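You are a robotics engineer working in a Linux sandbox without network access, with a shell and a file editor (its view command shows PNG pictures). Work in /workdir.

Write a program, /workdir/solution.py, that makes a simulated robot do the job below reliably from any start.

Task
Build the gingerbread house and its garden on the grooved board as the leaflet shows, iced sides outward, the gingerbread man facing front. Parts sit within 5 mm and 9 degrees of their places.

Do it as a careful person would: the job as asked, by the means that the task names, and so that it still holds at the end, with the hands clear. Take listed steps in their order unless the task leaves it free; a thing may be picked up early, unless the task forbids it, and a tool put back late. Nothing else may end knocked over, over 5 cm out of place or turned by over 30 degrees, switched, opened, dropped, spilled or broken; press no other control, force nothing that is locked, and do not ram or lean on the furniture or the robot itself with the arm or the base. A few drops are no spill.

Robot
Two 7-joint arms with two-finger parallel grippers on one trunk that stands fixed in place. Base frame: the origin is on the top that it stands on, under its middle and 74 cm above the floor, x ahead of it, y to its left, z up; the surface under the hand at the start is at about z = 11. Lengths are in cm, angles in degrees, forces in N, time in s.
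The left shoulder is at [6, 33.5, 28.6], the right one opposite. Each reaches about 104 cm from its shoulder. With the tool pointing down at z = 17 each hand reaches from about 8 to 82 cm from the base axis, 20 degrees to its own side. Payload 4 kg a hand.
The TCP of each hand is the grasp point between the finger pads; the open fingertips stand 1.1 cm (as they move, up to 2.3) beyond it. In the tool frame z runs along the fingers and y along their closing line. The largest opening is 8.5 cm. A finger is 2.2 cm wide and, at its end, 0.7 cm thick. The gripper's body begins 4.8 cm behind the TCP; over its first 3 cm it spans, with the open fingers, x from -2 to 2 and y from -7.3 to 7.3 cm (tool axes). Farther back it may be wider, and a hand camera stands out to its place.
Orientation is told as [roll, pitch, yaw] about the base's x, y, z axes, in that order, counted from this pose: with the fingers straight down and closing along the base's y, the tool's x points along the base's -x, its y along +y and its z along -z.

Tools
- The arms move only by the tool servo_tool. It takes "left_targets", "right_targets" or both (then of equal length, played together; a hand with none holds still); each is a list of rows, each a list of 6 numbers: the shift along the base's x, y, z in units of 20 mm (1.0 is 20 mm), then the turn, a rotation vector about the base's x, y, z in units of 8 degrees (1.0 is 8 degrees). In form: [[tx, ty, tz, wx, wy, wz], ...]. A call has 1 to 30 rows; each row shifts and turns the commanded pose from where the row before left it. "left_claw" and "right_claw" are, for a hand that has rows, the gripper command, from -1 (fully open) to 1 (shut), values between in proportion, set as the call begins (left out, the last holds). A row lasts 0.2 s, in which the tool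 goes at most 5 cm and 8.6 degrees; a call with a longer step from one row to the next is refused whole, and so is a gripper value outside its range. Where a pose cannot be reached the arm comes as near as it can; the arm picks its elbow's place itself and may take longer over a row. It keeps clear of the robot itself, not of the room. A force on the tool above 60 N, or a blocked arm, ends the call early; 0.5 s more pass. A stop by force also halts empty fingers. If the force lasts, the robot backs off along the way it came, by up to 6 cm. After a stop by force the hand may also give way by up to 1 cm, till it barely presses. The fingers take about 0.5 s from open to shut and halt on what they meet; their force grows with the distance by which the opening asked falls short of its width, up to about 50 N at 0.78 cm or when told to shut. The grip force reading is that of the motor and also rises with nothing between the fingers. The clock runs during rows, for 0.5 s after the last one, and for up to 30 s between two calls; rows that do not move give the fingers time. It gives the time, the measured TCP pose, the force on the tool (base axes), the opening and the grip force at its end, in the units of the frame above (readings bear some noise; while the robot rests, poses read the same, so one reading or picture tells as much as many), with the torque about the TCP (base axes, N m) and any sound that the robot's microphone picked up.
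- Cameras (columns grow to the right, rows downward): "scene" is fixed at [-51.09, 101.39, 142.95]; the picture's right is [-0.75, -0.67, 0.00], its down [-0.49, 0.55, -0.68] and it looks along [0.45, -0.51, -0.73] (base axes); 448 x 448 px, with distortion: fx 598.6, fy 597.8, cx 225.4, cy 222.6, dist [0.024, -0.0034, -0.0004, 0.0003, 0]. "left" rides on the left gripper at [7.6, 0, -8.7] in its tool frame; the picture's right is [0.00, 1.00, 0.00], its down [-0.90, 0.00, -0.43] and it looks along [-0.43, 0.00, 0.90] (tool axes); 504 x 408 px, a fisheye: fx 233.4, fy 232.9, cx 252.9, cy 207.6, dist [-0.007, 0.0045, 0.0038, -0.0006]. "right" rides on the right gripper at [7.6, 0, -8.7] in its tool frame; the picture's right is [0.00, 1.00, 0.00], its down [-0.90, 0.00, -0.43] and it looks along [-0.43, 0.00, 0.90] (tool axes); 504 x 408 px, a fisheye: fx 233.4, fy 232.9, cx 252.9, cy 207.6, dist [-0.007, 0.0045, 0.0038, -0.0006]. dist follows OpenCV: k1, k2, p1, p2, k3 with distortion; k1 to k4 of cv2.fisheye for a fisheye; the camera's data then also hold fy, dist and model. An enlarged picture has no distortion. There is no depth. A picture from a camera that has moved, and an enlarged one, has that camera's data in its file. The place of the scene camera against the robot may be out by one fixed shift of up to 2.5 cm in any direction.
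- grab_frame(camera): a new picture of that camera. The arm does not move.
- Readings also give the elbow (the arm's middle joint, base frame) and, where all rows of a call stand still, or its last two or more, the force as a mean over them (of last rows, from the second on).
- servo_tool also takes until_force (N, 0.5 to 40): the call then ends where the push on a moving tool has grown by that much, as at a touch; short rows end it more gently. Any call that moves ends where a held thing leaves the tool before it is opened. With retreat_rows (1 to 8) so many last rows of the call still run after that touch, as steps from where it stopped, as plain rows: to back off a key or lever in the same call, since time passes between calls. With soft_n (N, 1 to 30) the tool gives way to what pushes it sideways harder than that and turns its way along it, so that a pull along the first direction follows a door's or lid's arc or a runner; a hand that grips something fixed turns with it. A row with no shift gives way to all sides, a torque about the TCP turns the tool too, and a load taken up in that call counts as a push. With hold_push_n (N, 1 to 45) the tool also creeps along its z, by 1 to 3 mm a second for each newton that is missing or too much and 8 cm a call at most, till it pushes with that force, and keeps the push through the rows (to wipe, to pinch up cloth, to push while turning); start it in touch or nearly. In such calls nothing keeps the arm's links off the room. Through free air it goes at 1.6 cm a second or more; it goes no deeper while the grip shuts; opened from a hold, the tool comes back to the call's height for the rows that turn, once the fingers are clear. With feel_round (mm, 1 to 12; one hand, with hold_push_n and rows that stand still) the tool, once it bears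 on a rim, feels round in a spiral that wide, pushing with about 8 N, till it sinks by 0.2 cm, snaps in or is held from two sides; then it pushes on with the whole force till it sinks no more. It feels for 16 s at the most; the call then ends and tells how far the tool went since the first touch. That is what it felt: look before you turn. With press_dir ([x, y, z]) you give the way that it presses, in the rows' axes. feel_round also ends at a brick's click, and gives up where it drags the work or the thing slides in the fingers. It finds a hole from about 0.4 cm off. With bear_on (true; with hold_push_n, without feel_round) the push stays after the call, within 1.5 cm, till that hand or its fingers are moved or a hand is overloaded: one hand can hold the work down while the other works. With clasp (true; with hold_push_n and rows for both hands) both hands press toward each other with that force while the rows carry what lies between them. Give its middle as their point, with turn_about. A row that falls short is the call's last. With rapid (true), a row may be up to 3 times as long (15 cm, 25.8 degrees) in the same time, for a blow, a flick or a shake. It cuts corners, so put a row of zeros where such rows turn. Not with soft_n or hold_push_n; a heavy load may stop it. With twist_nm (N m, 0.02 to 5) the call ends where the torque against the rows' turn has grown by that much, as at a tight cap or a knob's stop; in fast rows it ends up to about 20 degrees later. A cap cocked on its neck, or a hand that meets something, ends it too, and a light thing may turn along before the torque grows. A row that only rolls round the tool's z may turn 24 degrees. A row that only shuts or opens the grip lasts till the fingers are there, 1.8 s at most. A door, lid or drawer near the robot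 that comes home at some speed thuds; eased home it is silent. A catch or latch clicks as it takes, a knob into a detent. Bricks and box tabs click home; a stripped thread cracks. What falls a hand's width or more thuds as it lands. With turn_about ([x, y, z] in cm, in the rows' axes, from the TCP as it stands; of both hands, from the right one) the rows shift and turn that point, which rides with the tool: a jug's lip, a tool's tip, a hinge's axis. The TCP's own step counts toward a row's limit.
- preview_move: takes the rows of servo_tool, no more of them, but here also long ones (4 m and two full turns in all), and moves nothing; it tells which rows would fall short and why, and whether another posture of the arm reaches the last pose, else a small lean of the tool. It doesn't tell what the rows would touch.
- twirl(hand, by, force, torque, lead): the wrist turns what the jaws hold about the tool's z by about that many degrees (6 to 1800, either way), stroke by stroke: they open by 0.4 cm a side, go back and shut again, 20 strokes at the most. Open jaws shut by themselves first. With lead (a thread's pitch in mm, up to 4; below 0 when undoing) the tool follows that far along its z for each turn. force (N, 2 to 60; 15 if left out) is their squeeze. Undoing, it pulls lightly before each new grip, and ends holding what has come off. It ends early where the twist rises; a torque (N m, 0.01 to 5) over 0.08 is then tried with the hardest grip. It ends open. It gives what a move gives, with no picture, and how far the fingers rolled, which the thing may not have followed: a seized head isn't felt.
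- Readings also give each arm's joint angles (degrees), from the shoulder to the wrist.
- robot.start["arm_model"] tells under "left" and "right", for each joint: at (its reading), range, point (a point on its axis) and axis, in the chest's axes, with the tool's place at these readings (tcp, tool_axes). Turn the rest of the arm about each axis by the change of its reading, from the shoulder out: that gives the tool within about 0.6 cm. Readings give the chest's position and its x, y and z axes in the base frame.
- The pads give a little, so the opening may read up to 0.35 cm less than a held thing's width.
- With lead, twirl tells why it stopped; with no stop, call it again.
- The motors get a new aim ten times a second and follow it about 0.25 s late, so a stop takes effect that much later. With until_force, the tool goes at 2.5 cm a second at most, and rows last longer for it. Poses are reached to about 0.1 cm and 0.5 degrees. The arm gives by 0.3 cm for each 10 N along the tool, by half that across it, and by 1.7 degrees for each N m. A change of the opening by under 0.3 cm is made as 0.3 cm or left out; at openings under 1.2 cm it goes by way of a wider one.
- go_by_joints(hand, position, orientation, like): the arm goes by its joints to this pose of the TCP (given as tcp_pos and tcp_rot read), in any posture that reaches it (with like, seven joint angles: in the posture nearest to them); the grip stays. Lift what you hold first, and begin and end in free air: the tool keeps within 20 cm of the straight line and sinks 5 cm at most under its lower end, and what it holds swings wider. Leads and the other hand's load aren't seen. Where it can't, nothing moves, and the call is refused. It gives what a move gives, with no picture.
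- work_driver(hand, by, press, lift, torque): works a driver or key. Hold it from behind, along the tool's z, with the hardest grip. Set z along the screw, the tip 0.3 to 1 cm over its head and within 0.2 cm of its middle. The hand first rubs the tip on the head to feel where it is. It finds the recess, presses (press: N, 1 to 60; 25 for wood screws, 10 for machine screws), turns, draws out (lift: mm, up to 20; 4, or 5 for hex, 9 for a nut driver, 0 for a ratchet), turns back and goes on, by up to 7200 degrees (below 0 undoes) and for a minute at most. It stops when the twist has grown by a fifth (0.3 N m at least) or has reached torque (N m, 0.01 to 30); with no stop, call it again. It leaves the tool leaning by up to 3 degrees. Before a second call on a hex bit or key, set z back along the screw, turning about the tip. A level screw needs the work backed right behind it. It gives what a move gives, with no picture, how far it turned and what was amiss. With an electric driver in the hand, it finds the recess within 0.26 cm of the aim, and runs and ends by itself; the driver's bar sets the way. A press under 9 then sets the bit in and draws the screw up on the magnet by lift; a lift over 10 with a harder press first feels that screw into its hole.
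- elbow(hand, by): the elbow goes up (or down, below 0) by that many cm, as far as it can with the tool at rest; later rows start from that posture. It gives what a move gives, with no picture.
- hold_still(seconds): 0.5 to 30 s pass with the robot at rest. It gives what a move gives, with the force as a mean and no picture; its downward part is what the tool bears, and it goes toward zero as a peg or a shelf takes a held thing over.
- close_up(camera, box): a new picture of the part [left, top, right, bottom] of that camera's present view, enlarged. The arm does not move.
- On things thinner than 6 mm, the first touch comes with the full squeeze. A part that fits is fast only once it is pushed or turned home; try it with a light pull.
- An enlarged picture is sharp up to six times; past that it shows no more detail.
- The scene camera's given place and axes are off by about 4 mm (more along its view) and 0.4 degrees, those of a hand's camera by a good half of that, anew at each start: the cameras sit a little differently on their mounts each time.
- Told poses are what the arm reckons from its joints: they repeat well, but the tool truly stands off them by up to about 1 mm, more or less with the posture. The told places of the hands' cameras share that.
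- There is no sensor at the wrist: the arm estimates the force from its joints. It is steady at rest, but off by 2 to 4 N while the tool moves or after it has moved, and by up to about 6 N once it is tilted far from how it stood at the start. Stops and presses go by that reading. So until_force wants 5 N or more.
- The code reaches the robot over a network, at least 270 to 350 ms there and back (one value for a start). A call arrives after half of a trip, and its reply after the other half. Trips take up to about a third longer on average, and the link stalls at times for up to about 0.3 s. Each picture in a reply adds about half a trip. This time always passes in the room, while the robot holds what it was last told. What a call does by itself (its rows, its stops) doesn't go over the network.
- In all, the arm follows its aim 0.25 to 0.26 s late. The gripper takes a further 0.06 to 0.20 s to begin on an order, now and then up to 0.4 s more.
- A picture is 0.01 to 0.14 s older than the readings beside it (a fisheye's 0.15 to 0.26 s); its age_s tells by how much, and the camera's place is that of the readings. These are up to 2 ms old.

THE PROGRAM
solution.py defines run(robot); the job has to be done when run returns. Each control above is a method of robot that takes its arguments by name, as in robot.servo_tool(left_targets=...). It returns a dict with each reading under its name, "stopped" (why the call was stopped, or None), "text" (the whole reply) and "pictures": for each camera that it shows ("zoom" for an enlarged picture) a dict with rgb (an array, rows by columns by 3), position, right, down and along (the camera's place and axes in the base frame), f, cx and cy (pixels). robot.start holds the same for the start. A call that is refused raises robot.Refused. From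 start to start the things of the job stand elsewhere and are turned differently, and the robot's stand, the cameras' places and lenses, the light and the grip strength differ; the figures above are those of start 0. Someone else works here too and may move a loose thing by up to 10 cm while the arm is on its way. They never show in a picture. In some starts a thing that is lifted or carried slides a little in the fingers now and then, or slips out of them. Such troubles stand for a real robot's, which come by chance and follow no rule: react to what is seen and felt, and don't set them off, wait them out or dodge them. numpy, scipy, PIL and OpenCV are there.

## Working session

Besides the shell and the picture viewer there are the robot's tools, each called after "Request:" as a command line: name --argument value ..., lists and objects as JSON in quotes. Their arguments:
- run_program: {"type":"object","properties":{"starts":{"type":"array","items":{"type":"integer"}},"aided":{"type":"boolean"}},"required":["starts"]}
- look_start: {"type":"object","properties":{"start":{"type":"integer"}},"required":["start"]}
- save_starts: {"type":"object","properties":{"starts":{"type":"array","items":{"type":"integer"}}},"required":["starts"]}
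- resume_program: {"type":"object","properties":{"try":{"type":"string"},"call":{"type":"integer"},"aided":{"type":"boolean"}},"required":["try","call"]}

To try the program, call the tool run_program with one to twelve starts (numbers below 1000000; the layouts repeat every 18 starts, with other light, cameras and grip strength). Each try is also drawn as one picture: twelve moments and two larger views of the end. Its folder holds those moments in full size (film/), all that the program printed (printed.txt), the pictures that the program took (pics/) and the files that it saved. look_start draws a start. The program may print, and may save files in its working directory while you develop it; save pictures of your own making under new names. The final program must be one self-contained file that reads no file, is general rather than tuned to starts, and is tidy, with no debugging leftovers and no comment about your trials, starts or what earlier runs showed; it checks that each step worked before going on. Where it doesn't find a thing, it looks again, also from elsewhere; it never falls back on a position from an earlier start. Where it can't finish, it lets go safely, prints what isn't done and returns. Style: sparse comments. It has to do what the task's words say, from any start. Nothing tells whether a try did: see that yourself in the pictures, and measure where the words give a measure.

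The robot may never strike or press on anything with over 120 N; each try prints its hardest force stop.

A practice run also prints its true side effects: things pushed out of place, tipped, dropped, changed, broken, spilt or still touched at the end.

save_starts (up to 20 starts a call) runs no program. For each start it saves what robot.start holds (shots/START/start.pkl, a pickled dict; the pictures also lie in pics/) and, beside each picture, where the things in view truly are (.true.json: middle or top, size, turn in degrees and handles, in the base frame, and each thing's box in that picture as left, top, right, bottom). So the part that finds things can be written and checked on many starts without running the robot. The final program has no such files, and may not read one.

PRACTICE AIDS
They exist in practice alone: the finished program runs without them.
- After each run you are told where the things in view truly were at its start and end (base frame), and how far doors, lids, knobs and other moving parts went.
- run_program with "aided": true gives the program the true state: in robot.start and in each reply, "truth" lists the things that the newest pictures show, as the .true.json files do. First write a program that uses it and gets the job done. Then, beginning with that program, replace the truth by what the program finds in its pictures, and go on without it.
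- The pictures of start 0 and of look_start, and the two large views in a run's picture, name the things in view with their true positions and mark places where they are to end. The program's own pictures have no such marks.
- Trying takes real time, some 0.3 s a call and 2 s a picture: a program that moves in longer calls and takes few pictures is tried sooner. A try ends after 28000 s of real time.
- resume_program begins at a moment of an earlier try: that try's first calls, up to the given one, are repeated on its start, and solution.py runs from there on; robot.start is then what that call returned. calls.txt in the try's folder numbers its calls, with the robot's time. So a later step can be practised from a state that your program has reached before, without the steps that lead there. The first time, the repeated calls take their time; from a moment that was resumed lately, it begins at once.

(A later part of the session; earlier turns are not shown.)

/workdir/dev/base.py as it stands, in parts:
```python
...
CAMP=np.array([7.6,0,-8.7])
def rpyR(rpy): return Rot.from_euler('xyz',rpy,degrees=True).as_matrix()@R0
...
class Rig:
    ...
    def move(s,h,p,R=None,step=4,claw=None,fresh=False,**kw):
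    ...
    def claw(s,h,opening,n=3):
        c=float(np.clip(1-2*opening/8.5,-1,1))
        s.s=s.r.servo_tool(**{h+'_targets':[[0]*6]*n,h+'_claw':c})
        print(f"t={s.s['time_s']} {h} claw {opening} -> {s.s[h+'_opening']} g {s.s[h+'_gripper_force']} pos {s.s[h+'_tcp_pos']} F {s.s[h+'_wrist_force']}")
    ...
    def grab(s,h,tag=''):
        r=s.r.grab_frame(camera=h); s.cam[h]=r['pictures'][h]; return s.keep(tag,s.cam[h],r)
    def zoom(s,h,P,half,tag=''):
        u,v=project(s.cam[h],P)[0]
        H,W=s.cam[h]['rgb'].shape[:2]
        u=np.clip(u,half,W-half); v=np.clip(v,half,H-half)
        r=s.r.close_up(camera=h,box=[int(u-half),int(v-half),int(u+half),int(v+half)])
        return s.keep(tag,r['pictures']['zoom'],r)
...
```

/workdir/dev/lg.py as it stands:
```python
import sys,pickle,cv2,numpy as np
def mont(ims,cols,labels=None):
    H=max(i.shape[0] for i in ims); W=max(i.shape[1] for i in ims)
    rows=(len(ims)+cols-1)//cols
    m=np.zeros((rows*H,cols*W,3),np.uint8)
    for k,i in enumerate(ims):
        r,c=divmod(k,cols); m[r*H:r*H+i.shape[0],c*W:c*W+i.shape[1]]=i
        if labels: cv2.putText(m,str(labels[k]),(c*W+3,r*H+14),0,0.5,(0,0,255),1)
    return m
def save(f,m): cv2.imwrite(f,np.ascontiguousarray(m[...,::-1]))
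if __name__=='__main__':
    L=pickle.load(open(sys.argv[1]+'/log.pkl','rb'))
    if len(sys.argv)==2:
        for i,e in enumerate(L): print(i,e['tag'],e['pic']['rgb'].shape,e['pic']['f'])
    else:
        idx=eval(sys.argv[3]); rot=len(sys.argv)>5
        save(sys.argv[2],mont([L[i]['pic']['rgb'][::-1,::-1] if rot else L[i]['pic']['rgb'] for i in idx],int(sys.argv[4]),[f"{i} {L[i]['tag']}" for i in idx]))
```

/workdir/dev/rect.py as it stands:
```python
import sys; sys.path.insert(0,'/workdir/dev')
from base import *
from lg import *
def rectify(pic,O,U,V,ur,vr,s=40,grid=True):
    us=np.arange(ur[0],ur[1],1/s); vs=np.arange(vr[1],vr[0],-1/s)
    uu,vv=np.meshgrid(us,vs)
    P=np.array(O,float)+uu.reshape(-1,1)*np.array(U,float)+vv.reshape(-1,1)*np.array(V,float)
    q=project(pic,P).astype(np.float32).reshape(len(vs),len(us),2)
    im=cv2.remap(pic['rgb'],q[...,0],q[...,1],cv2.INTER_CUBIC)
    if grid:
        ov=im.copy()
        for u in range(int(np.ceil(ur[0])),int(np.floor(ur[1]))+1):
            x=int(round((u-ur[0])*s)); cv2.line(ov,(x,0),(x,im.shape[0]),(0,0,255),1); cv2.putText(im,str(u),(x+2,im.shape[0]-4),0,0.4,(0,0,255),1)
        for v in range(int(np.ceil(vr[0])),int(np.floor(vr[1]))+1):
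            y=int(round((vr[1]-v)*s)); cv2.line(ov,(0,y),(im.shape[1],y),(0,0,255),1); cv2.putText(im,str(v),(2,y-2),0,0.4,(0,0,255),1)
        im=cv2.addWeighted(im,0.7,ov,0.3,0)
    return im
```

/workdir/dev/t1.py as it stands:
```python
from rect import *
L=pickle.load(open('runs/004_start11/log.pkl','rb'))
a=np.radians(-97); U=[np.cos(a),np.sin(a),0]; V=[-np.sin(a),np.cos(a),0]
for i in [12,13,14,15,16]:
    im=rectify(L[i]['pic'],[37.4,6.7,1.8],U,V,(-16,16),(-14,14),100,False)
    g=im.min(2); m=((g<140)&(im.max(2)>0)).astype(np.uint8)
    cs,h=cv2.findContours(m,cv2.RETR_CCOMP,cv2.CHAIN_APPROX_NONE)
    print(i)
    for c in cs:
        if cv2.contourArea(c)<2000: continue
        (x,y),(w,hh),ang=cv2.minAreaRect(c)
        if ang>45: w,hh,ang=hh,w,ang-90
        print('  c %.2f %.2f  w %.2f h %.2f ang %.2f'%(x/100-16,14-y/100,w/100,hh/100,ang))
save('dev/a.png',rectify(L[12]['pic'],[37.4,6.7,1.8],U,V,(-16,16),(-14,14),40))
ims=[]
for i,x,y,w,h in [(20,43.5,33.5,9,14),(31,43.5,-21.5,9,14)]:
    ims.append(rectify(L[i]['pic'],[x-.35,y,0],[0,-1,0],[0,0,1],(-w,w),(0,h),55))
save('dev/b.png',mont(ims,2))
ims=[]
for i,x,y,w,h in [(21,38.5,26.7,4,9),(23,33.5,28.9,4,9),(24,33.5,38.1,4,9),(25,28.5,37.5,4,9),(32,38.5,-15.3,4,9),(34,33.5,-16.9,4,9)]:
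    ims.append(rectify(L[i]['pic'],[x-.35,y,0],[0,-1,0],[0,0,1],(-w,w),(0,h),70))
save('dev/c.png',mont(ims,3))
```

View /workdir/dev/a.png

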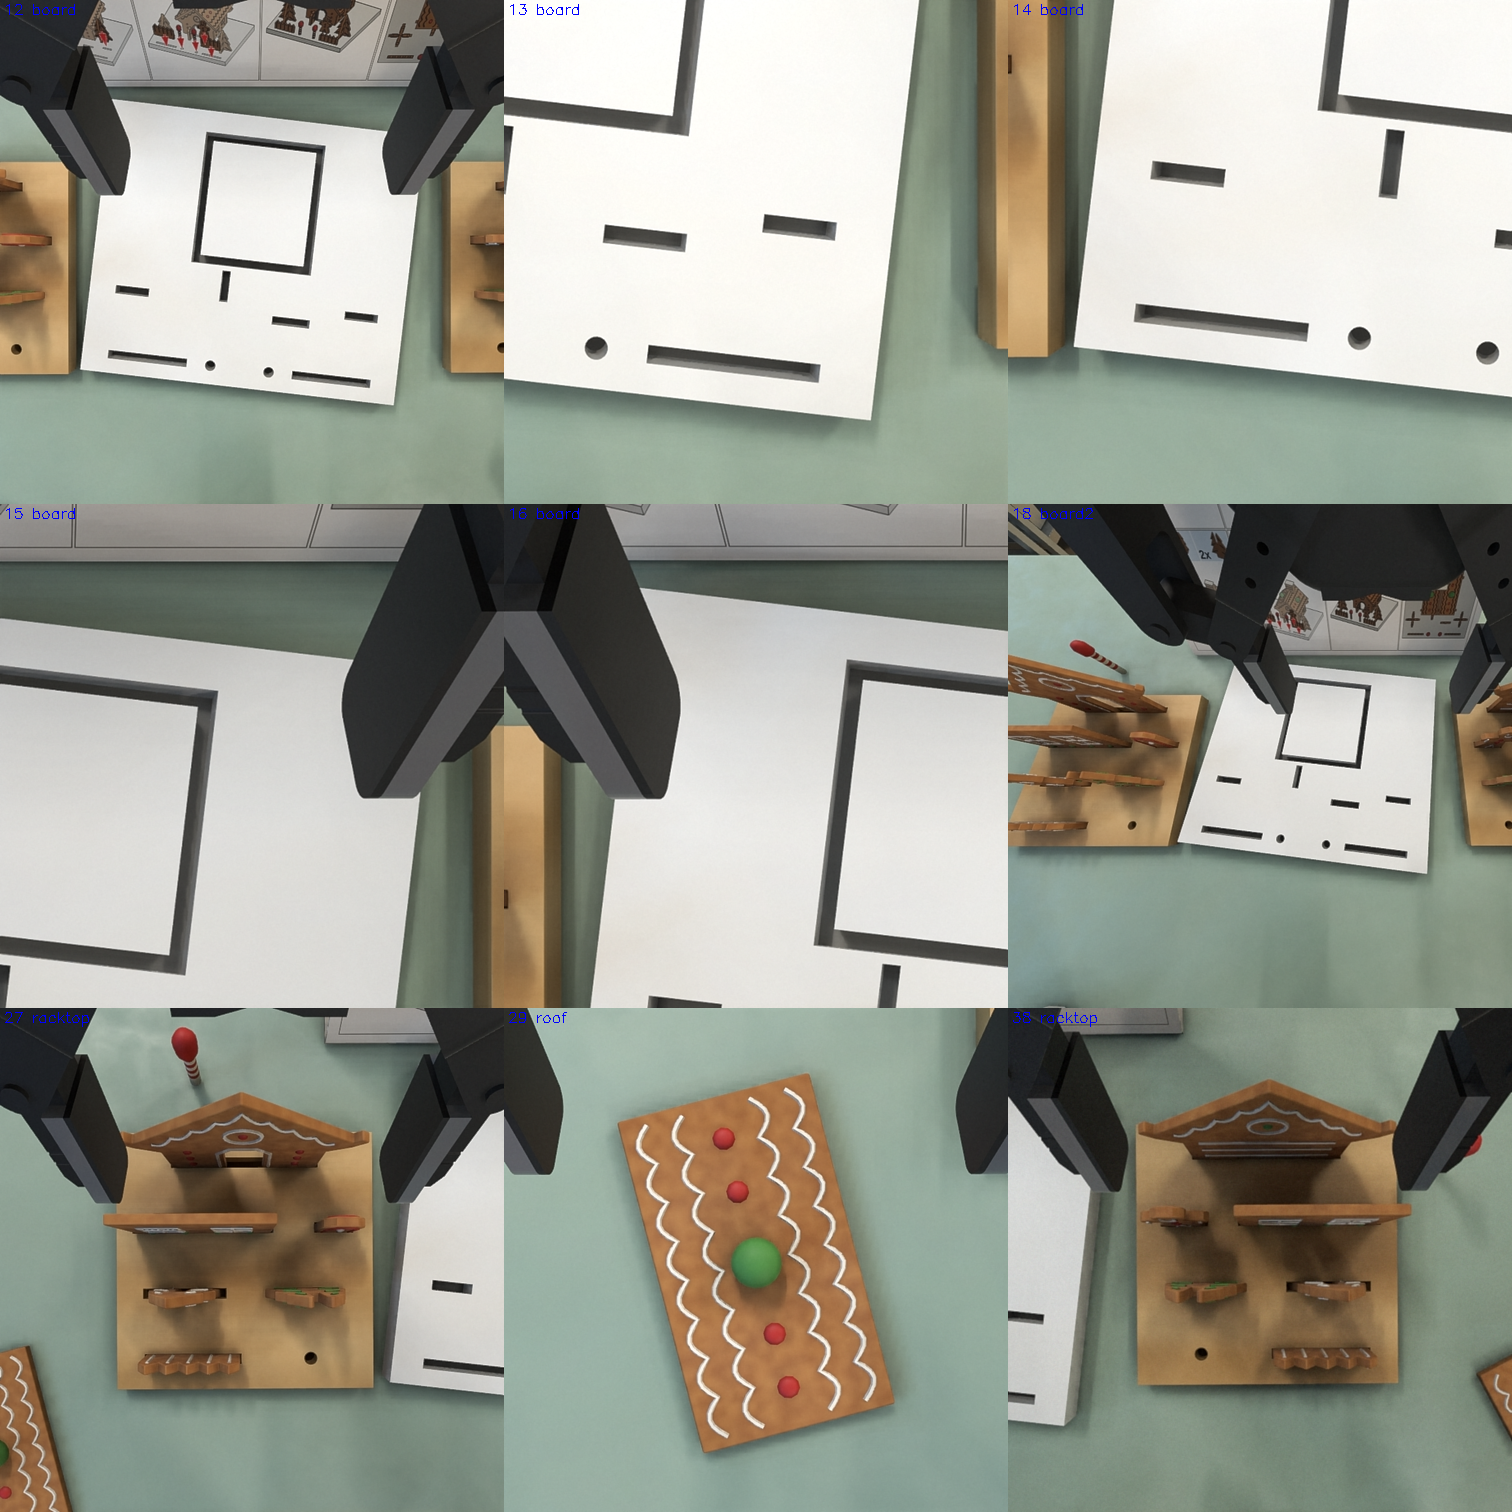

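View /workdir/dev/b.png

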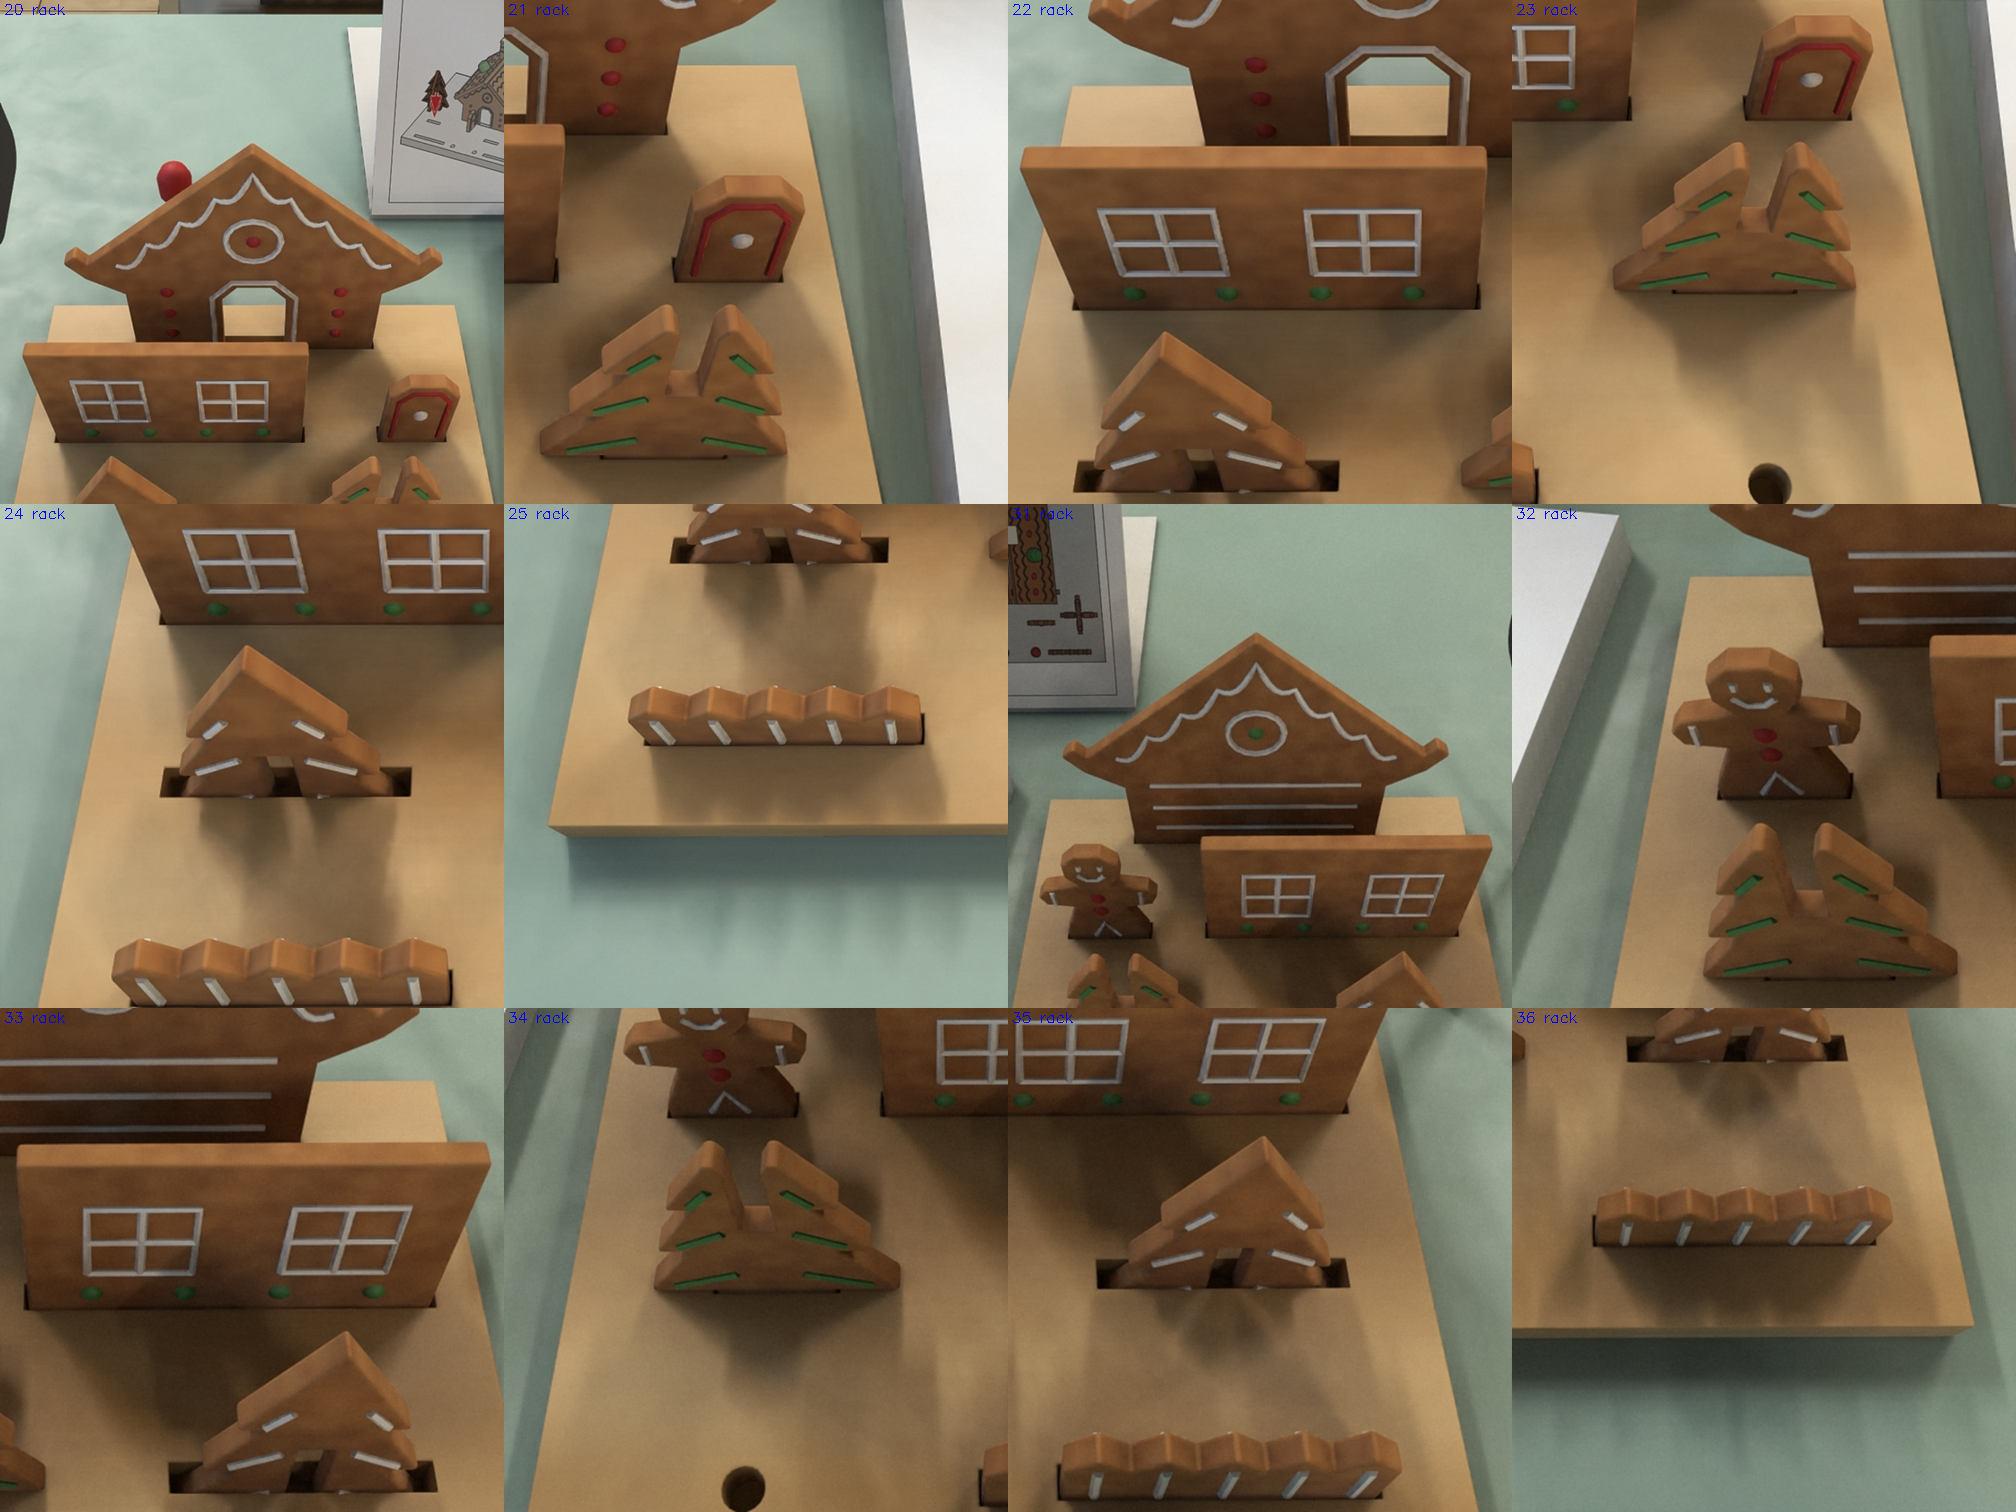

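View /workdir/dev/c.png

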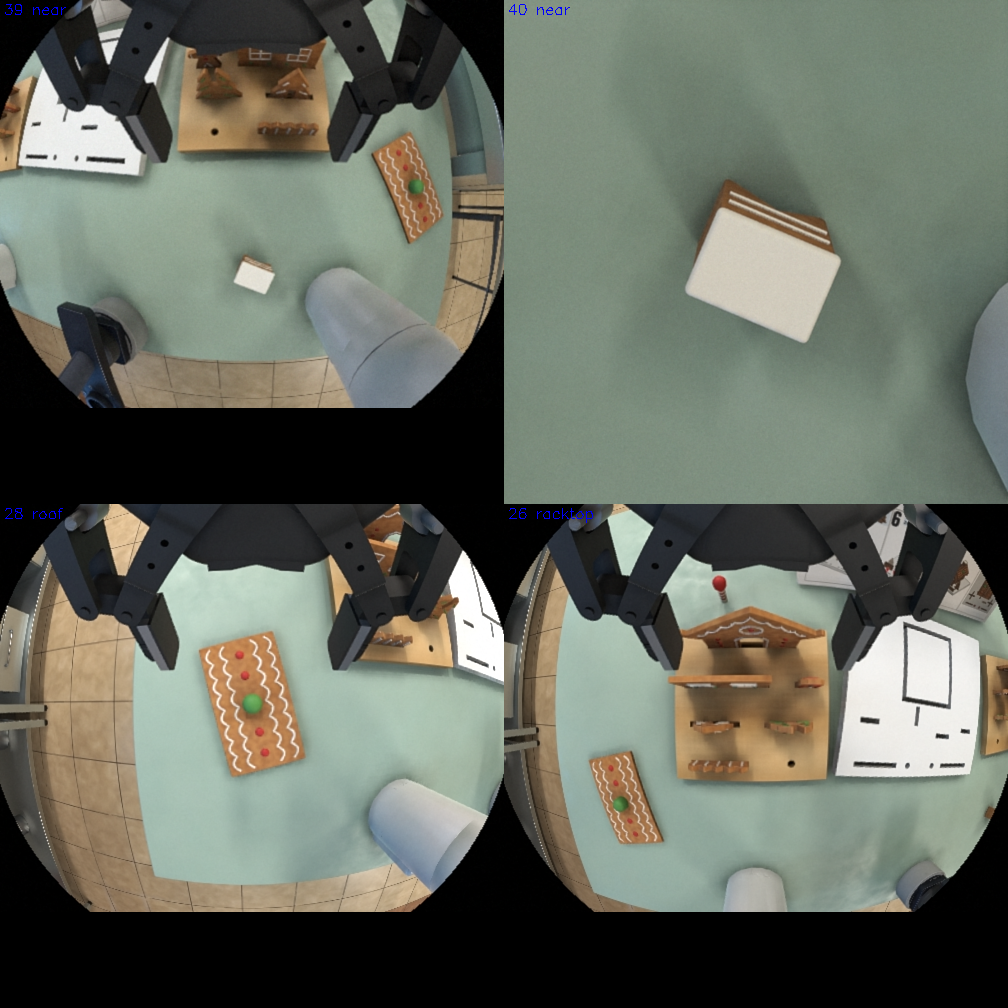

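```bash
cd /workdir; python3 dev/t1.py
```

```text
12
  c -8.22 -10.92  w 7.21 h 0.73 ang -0.59
  c -2.45 -10.88  w 0.91 h 0.90 ang 34.70
  c 8.68 -10.77  w 7.19 h 0.74 ang -0.43
  c 2.92 -10.82  w 0.90 h 0.90 ang 0.00
  c 4.36 -6.04  w 3.42 h 0.74 ang -0.55
  c -10.35 -4.97  w 3.03 h 0.74 ang -0.36
  c 10.71 -4.79  w 3.01 h 0.73 ang -0.36
  c -2.00 -3.51  w 0.74 h 2.82 ang -0.35
  c 0.11 4.35  w 10.95 h 11.94 ang -0.42
  c 0.11 4.34  w 9.54 h 10.53 ang -0.49
  c -0.00 0.01  w 31.99 h 27.99 ang 0.00
  c 0.15 -0.15  w 28.93 h 24.95 ang -0.46
13
  c 8.66 -10.78  w 7.20 h 0.75 ang -0.51
  c 2.89 -10.82  w 0.93 h 0.92 ang -3.01
  c 4.35 -6.03  w 3.43 h 0.74 ang -0.55
  c 10.69 -4.79  w 3.02 h 0.74 ang -0.54
  c 7.77 -4.95  w 18.86 h 18.60 ang -7.07
  c 1.10 1.54  w 7.57 h 4.88 ang -0.81
  c 6.25 -3.70  w 16.68 h 17.69 ang -0.59
14
  c -8.23 -10.93  w 7.22 h 0.75 ang -0.57
  c -2.46 -10.87  w 0.93 h 0.92 ang 0.00
  c 2.91 -10.83  w 0.93 h 0.92 ang 0.00
  c -10.35 -4.98  w 3.04 h 0.75 ang -0.51
  c -2.02 -3.52  w 0.75 h 2.83 ang -0.42
  c -5.83 -5.06  w 20.34 h 17.86 ang 0.00
  c -5.11 -4.86  w 18.35 h 15.56 ang -0.53
  c -0.98 1.46  w 7.30 h 4.76 ang -0.49
15
  c 5.95 5.05  w 20.08 h 17.90 ang 0.00
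  c 0.70 4.34  w 8.32 h 10.47 ang -0.49
  c 5.85 5.25  w 17.56 h 16.25 ang -7.05
16
  c -6.47 4.18  w 19.05 h 19.65 ang 0.00
  c -1.00 4.33  w 7.32 h 10.49 ang -0.45
  c -6.70 4.32  w 17.40 h 17.49 ang -7.03
```

View /workdir/dev/b.png

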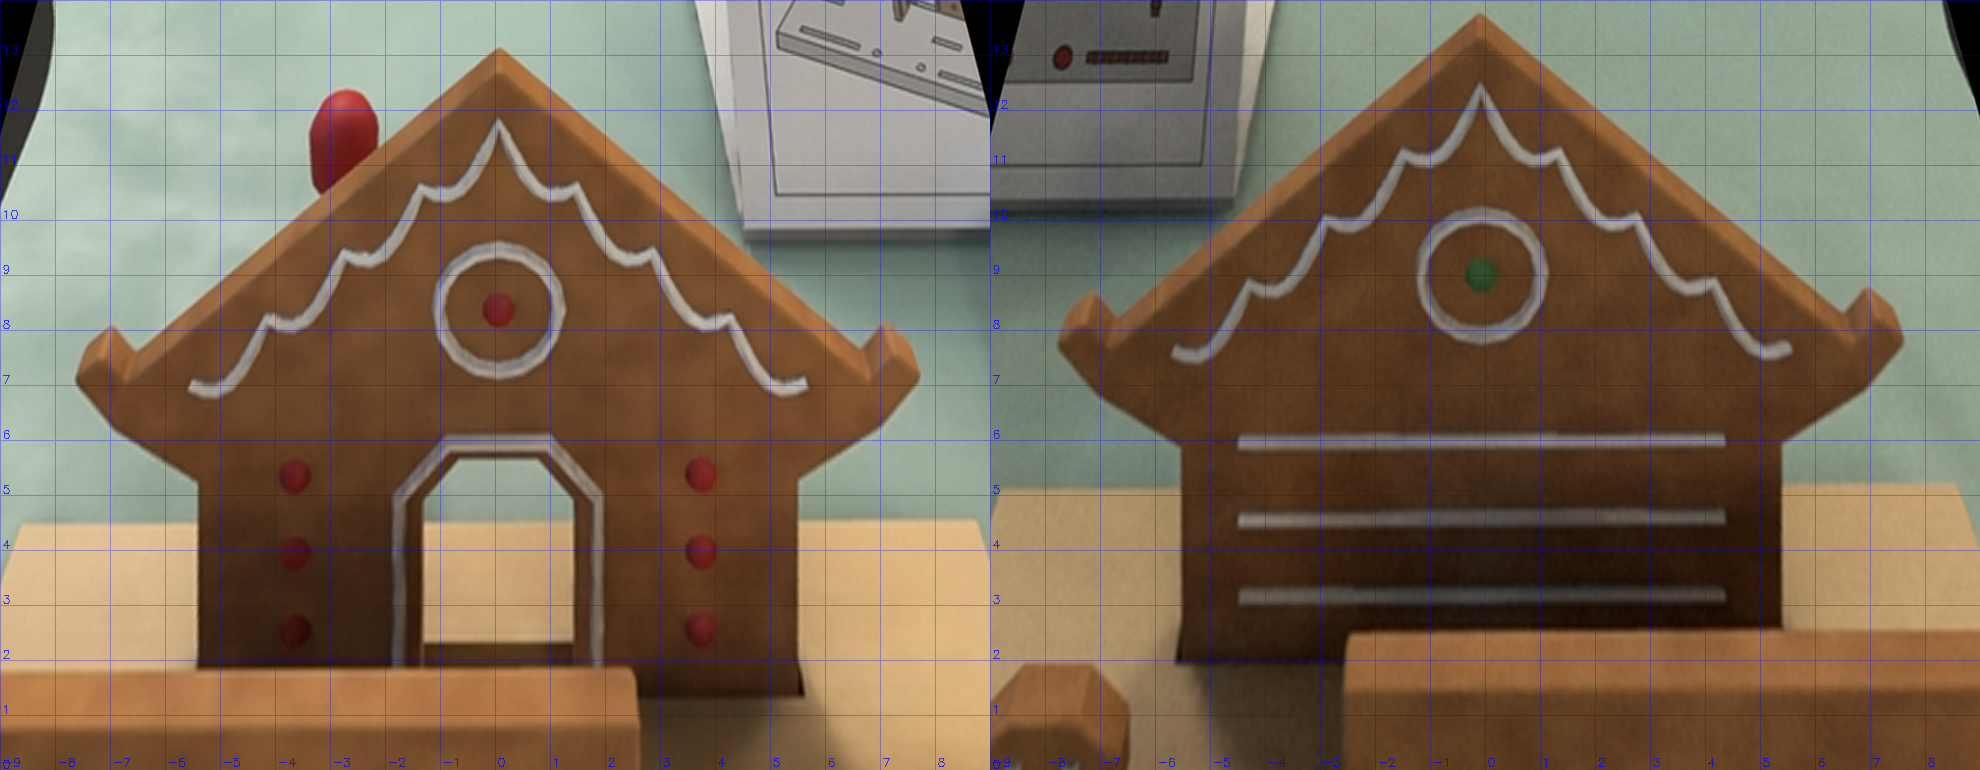

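View /workdir/dev/c.png

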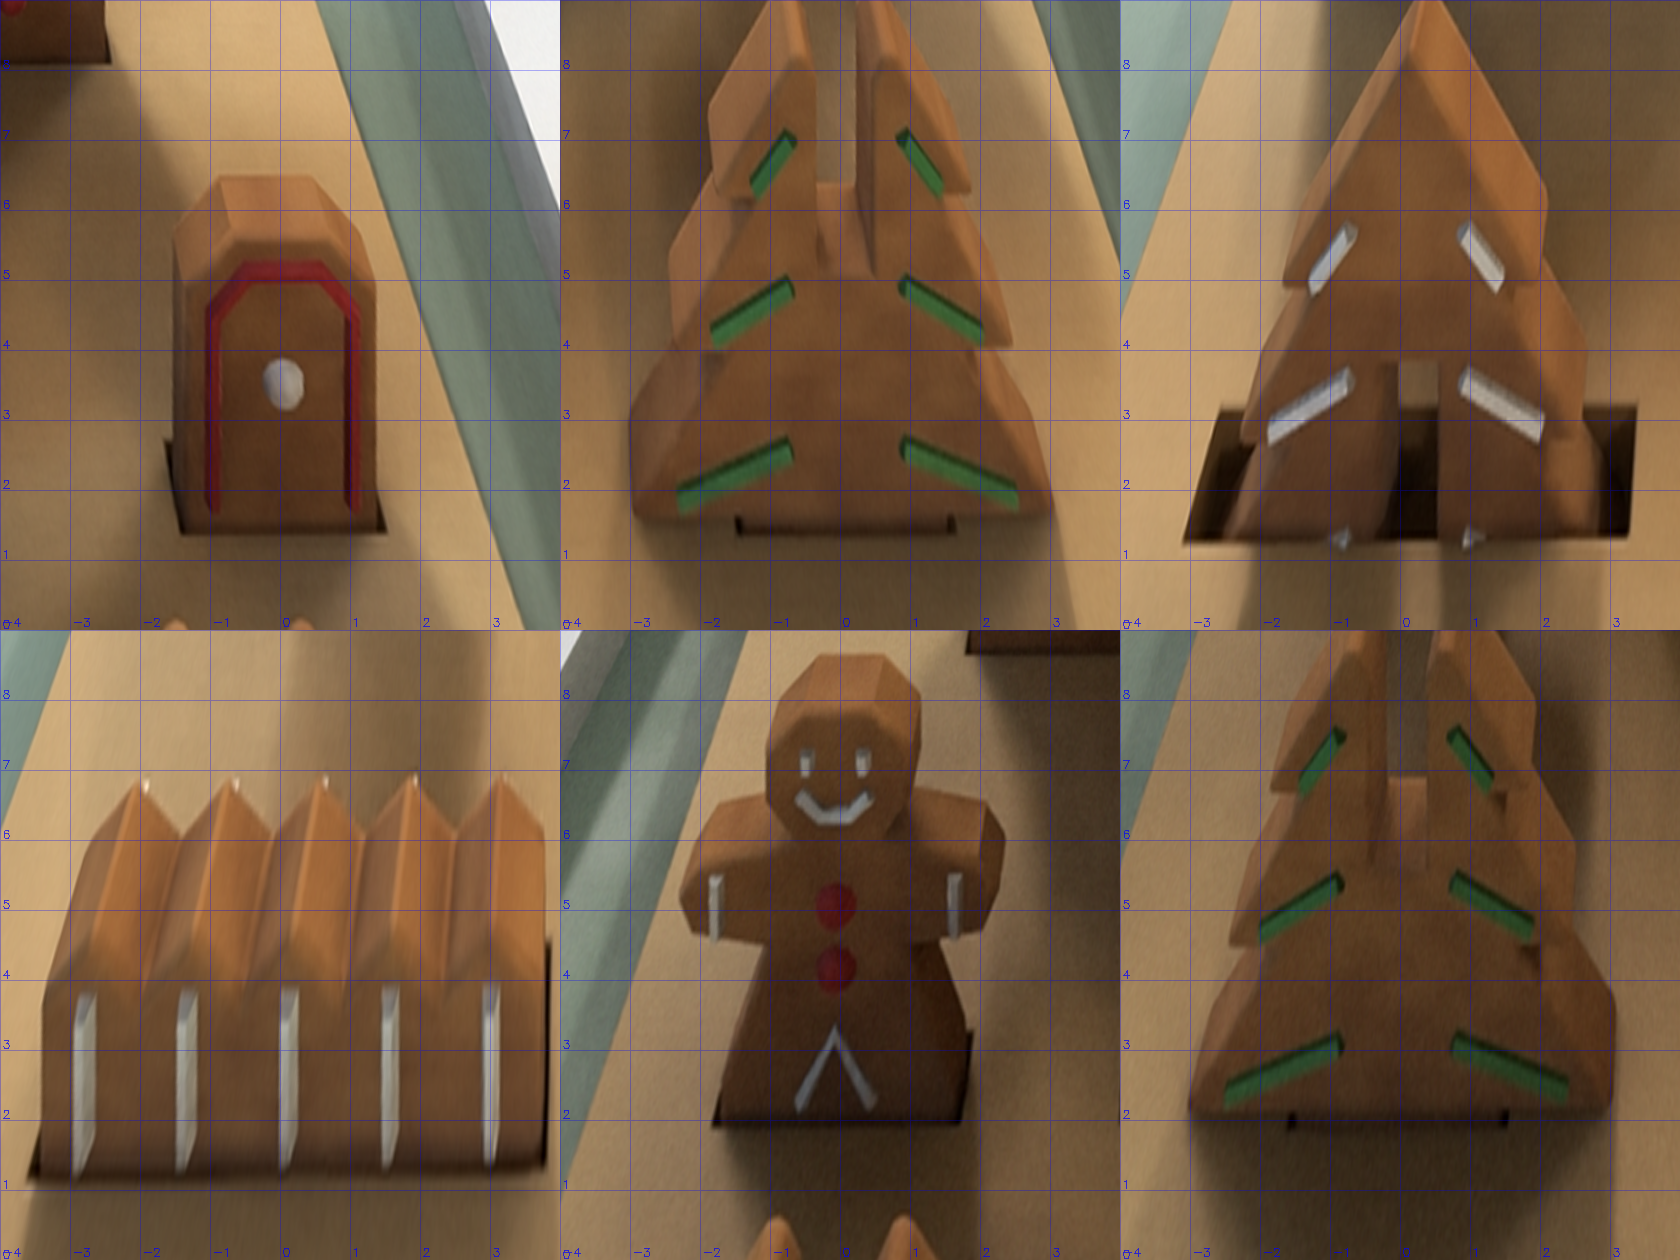

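```bash
cd /workdir; cat > dev/t2.py <<'E'
from rect import *
L=pickle.load(open('runs/004_start11/log.pkl','rb'))
a=np.radians(-96.5); U=[np.cos(a),np.sin(a),0]; V=[-np.sin(a),np.cos(a),0]
im=rectify(L[14]['pic'],[37.4,6.7,1.8],U,V,(-3.5,-0.5),(-4,-3),50,False)
print(im[:,:,1].mean(0).round().astype(int))
im=rectify(L[13]['pic'],[37.4,6.7,1.8],U,V,(4,5),(-7.5,-4.5),50,False)
print(im[:,:,1].mean(1).round().astype(int))
im=rectify(L[14]['pic'],[37.4,6.7,1.8],U,V,(-6,5),(-12.5,-0.5),100,False)
save('dev/a.png',np.hstack([im[:,:700],(255*(im[:,:700]/255.)**8).astype(np.uint8)]))
E
python3 dev/t2.py
```

```text
[243 244 244 244 244 244 244 244 244 244 244 244 244 244 244 244 244 244
 244 244 244 244 244 244 244 244 243 244 244 244 244 244 244 244 244 244
 244 244 244 244 244 244 244 244 244 244 244 244 244 245 250 252 240 207
 164 132 112 100  87  75  70  70  71  72  72  72  72  72  72  72  72  72
  72  72  72  72  72  72  72  73  73  74  75  79  83  86  90  90  86  84
  95 130 183 231 253 254 250 247 246 247 247 247 247 247 247 247 247 247
 247 247 247 247 247 247 247 247 247 247 247 247 247 247 247 247 247 247
 247 247 247 247 247 247 248 248 248 248 248 248 248 248 248 248 248 248
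 248 248 248 247 248 248]
[252 252 253 253 253 253 253 253 253 253 252 252 252 252 252 252 252 252
 252 252 252 253 253 253 252 253 252 252 252 252 252 252 252 252 252 252
 252 252 252 252 252 252 252 253 253 253 252 252 252 252 252 252 251 250
 250 251 255 255 249 216 155  98  66  60  66  71  71  70  70  70  70  71
  71  71  71  72  72  73  73  74  75  76  76  76  75  73  75  81  92 105
 117 128 136 138 136 131 132 152 190 230 252 255 254 252 251 251 251 251
 251 252 251 251 251 251 251 251 251 251 251 251 251 251 251 251 251 251
 251 251 251 251 251 251 251 251 251 251 251 251 251 251 251 251 251 251
 251 251 252 251 251 251]
```

View /workdir/dev/a.png

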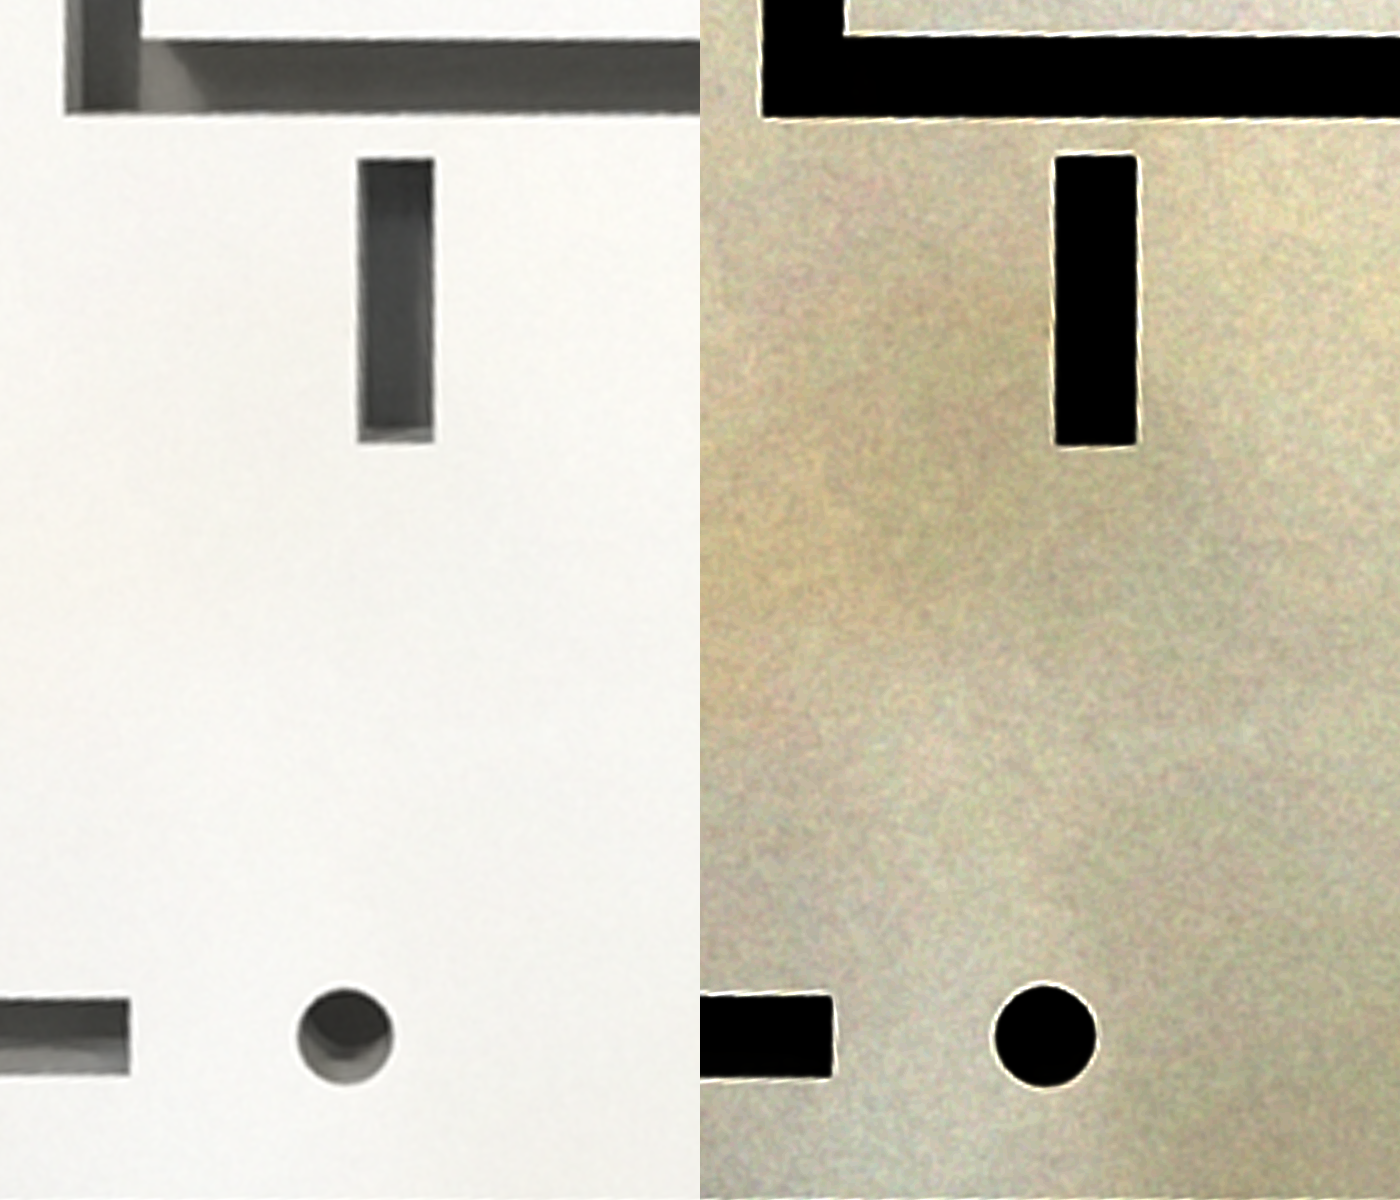

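```bash
cd /workdir; cat >> dev/base.py <<'E'
    def joints(s,h,p,rpy,like=None):
        kw={} if like is None else dict(like=like)
        s.s=s.r.go_by_joints(hand=h,position=[float(v) for v in p],orientation=[float(v) for v in rpy],**kw)
        s.cmd[h]=(np.array(p,float),rpyR(rpy)); print(s.s['text'].replace('\n',' | '))
E
cat > dev/x2.py <<'E'
def run(robot):
    g=Rig(robot)
    try:
        L,Rr='left','right'
        R=rpyR((0,-64.5,90))
        g.joints(Rr,np.array([34,-12,27])-R@CAMP,(0,-64.5,90))
        g.joints(L,[34,20,22],(0,0,90))
        g.grab(Rr,'g')
        for o in (8.5,4,2,0.7):
            g.claw(L,o); g.zoom(Rr,[34,20,28],85,f'grip{o}'); g.grab(L,f'own{o}')
        g.move(L,[34,20,22],(0,0,180)); g.zoom(Rr,[34,20,32],110,'gripside')
        g.move(L,[34,20,22],(0,0,90))
        for d in (0.03,0.03,0.03,0.03,-0.03,-0.03,-0.1,0,0):
            g.move(L,g.cmd[L][0]+[d,d,d])
        for name,x,y,z in (('fence',28.5,37.5,3.9),('lower',33.5,28.9,6.8),('upper',33.5,38.1,6.8),('door',38.5,26.7,4.9),('wall',38.5,38.5,7.2)):
            g.claw(L,2.2)
            g.move(L,[x,y,22],(0,0,90)); g.move(L,[x,y,z+4],step=3); g.move(L,[x,y,z],step=1,until_force=8)
            g.claw(L,0.4,4); g.grab(L,name+' held')
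            g.move(L,[x,y,z+2.5],step=.5); g.grab(L,name+' up')
            g.move(L,[x,y,24],step=3)
            g.move(L,[34,10,30-(z-.4)/2*0],(0,0,180),step=3)
            g.zoom(Rr,[34,10,30-(z-.4)/2+.6],65,name+' face')
            g.move(L,[34,10,30],(0,0,90),step=3)
            g.zoom(Rr,[34,10,30-(z-.4)/2],50,name+' edge')
            if name in('door','wall'):
                g.move(L,[34,10,30],(0,0,0),step=3)
                g.zoom(Rr,[34,10,30-(z-.4)/2+.6],65,name+' face2')
                g.move(L,[34,10,30],(0,0,90),step=3)
            g.move(L,[x,y,24],(0,0,90),step=3); g.move(L,[x,y,z+2.0],step=3); g.move(L,[x,y,z],step=.3,until_force=8)
            g.claw(L,2.2); g.move(L,[x,y,22],step=3)
    finally: g.save()
E
cat dev/base.py dev/x2.py > solution.py
```

```text
(no output)
```

Request:
run_program --starts '[11]' --aided true

```text
start 11: the program ran to its end; ended at 230 s after 123 calls; force stops 0; side effects: gb door broken; picture: runs/005_start11/film.png
truly, at the start (base frame, cm): grooved board middle [37.4, 6.7, 0.9], turned -97.0 degrees; doorway gable middle [43.5, 33.5, 6.7], turned -90.0 degrees; plain gable middle [43.5, -21.5, 6.7], turned -90.0 degrees; biscuit door middle [38.5, 26.7, 3.1], turned -90.0 degrees; gingerbread man middle [38.5, -15.3, 3.9], turned -90.0 degrees; window wall middle [38.5, 36.7, 4.1], turned -90.0 degrees; lower tree half middle [33.5, 28.9, 4.3], turned -90.0 degrees; upper tree half middle [33.5, 38.1, 4.4], turned -90.0 degrees; biscuit fence middle [28.5, 37.5, 2.5], turned -90.0 degrees; candy post middle [50.4, 37.4, 3.2], turned 50.0 degrees; window wall middle [38.5, -24.7, 4.1], turned -90.0 degrees; lower tree half middle [33.5, -16.9, 4.3], turned -90.0 degrees; upper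 tree half middle [33.5, -26.1, 4.4], turned -90.0 degrees; biscuit fence middle [28.5, -25.5, 2.5], turned -90.0 degrees; candy post middle [43.1, -34.5, 3.2], turned 72.0 degrees; roof panel middle [21.0, 53.2, 1.3], turned 104.0 degrees
truly, at the end (base frame, cm): grooved board middle [37.4, 6.7, 0.9], turned -97.0 degrees; doorway gable middle [43.5, 33.5, 6.7], turned -90.0 degrees; plain gable middle [43.5, -21.5, 6.7], turned -90.0 degrees; biscuit door middle [-860.2, 444.7, -6071.3], turned -90.0 degrees; gingerbread man middle [38.5, -15.3, 3.9], turned -90.0 degrees; window wall middle [38.4, 36.7, 4.1], turned -90.0 degrees; lower tree half middle [33.5, 28.9, 4.3], turned -90.0 degrees; upper tree half middle [34.5, 38.1, 4.2], turned -90.0 degrees; biscuit fence middle [28.5, 37.5, 2.5], turned -90.0 degrees; candy post middle [50.4, 37.4, 3.2], turned 50.0 degrees; lower tree half middle [33.5, -16.9, 4.3], turned -90.0 degrees; candy post middle [43.1, -34.5, 3.2], turned 72.0 degrees; roof panel middle [21.0, 53.2, 1.3], turned 104.0 degrees; roof panel middle [21.8, -45.3, 1.3], turned 118.0 degrees; biscuit chimney middle [11.0, -21.3, 2.2], turned 67.0 degrees; gingerbread leaflet middle [62.9, 6.0, 13.3], turned -90.0 degrees
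 [38.5 38.5 11.2] err [-0.12  0.04 -0.05] rot [ 0.   0.1 -0.1] F [-0.5, 2.0, 1.3] M [-0.2, -0.1, 0.12] open 2.2 g 0.1 J [-152.4, -30.3, -123.9, 123.2, -36.3, 44.9, 142.1] stop None
t=196.7 left -> [38.5 38.5  7.2] err [-0.14 -0.06 -0.01] rot [-0.1  0.  -0.2] F [-0.7, 2.0, 1.4] M [-0.31, -0.15, 0.01] open 2.2 g 0.0 J [-157.9, -34.4, -130.8, 125.9, -43.5, 38.5, 148.3] stop None
t=198.5 left claw 0.4 -> 0.68 g 10.6 pos [38.44, 38.49, 7.18] F [-0.4, 2.6, 0.7]
t=200.8 left -> [38.5 38.5  9.7] err [-0.1   0.01  0.03] rot [ 0.   0.  -0.2] F [-0.5, 1.1, 1.0] M [-0.03, -0.12, -0.08] open 0.68 g 10.2 J [-154.6, -31.6, -126.6, 124.3, -38.7, 42.5, 144.2] stop None
t=203.2 left -> [38.5 38.5 24. ] err [-0.08 -0.02  0.04] rot [-0.  -0.1 -0.1] F [-0.8, 0.3, -0.1] M [0.06, -0.12, 0.11] open 0.68 g 10.7 J [-137.4, -16.9, -110.5, 110.4, -17.6, 64.5, 123.9] stop None
t=207.0 left -> [34. 10. 30.] err [-0.1  -0.02 -0.03] rot [ 0.3  0.1 -0. ] F [0.3, 2.8, 0.5] M [-0.3, 0.2, -0.02] open 0.68 g 10.5 J [-85.4, -39.5, -79.4, 97.1, -38.4, 91.3, 8.1] stop None
t=211.3 left -> [34 10 30] err [-0.09 -0.03  0.07] rot [ 0.1 -0.  -0.1] F [-1.2, 0.7, 0.6] M [-0.07, -0.03, 0.12] open 0.68 g 10.8 J [-87.8, -21.2, -104.0, 97.1, -20.8, 78.3, 77.3] stop None
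t=215.6 left -> [34 10 30] err [-0.08  0.01 -0.04] rot [-0.1 -0.2 -0. ] F [-1.7, 1.8, -1.2] M [-0.11, -0.27, 0.03] open 0.68 g 10.7 J [-99.7, -13.5, -125.1, 97.7, -11.5, 74.5, 156.9] stop None
t=219.9 left -> [34 10 30] err [-0.08 -0.04  0.01] rot [ 0.   0.  -0.2] F [-1.3, 0.9, 0.2] M [-0.08, -0.15, 0.09] open 0.68 g 10.0 J [-87.5, -21.4, -103.4, 97.2, -21.2, 78.4, 77.8] stop None
t=222.7 left -> [38.5 38.5 24. ] err [-0.15  0.04 -0.06] rot [ 0.   0.  -0.3] F [-2.4, -0.1, 0.1] M [0.11, -0.34, 0.16] open 0.68 g 10.4 J [-135.5, -18.7, -106.8, 110.5, -19.8, 65.3, 126.7] stop None
t=224.5 left -> [38.5 38.5  9.2] err [-0.13  0.   -0.09] rot [ 0.1  0.1 -0.3] F [-0.9, 0.1, 1.6] M [0.15, -0.02, 0.02] open 0.68 g 10.4 J [-153.6, -33.4, -125.0, 124.7, -41.4, 42.7, 146.9] stop None
t=226.7 left -> [38.5 38.5  7.2] err [-0.05 -0.01  0.01] rot [ 0.1 -0.1 -0.2] F [0.1, 1.3, 2.5] M [-0.07, -0.1, 0.12] open 0.68 g 10.2 J [-156.0, -35.5, -128.1, 125.8, -45.5, 39.8, 150.4] stop None
t=228.3 left claw 2.2 -> 2.2 g 0.1 pos [38.45, 38.49, 7.21] F [-0.4, 1.0, 2.7]
t=230.1 left -> [38.5 38.5 22. ] err [-0.17 -0.04 -0.04] rot [ 0.1 -0.3 -0.2] F [-0.6, 0.9, 2.4] M [-0.05, -0.09, -0.03] open 2.2 g 0.0 J [-137.5, -19.9, -109.0, 113.2, -21.5, 61.6, 128.2] stop None
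```

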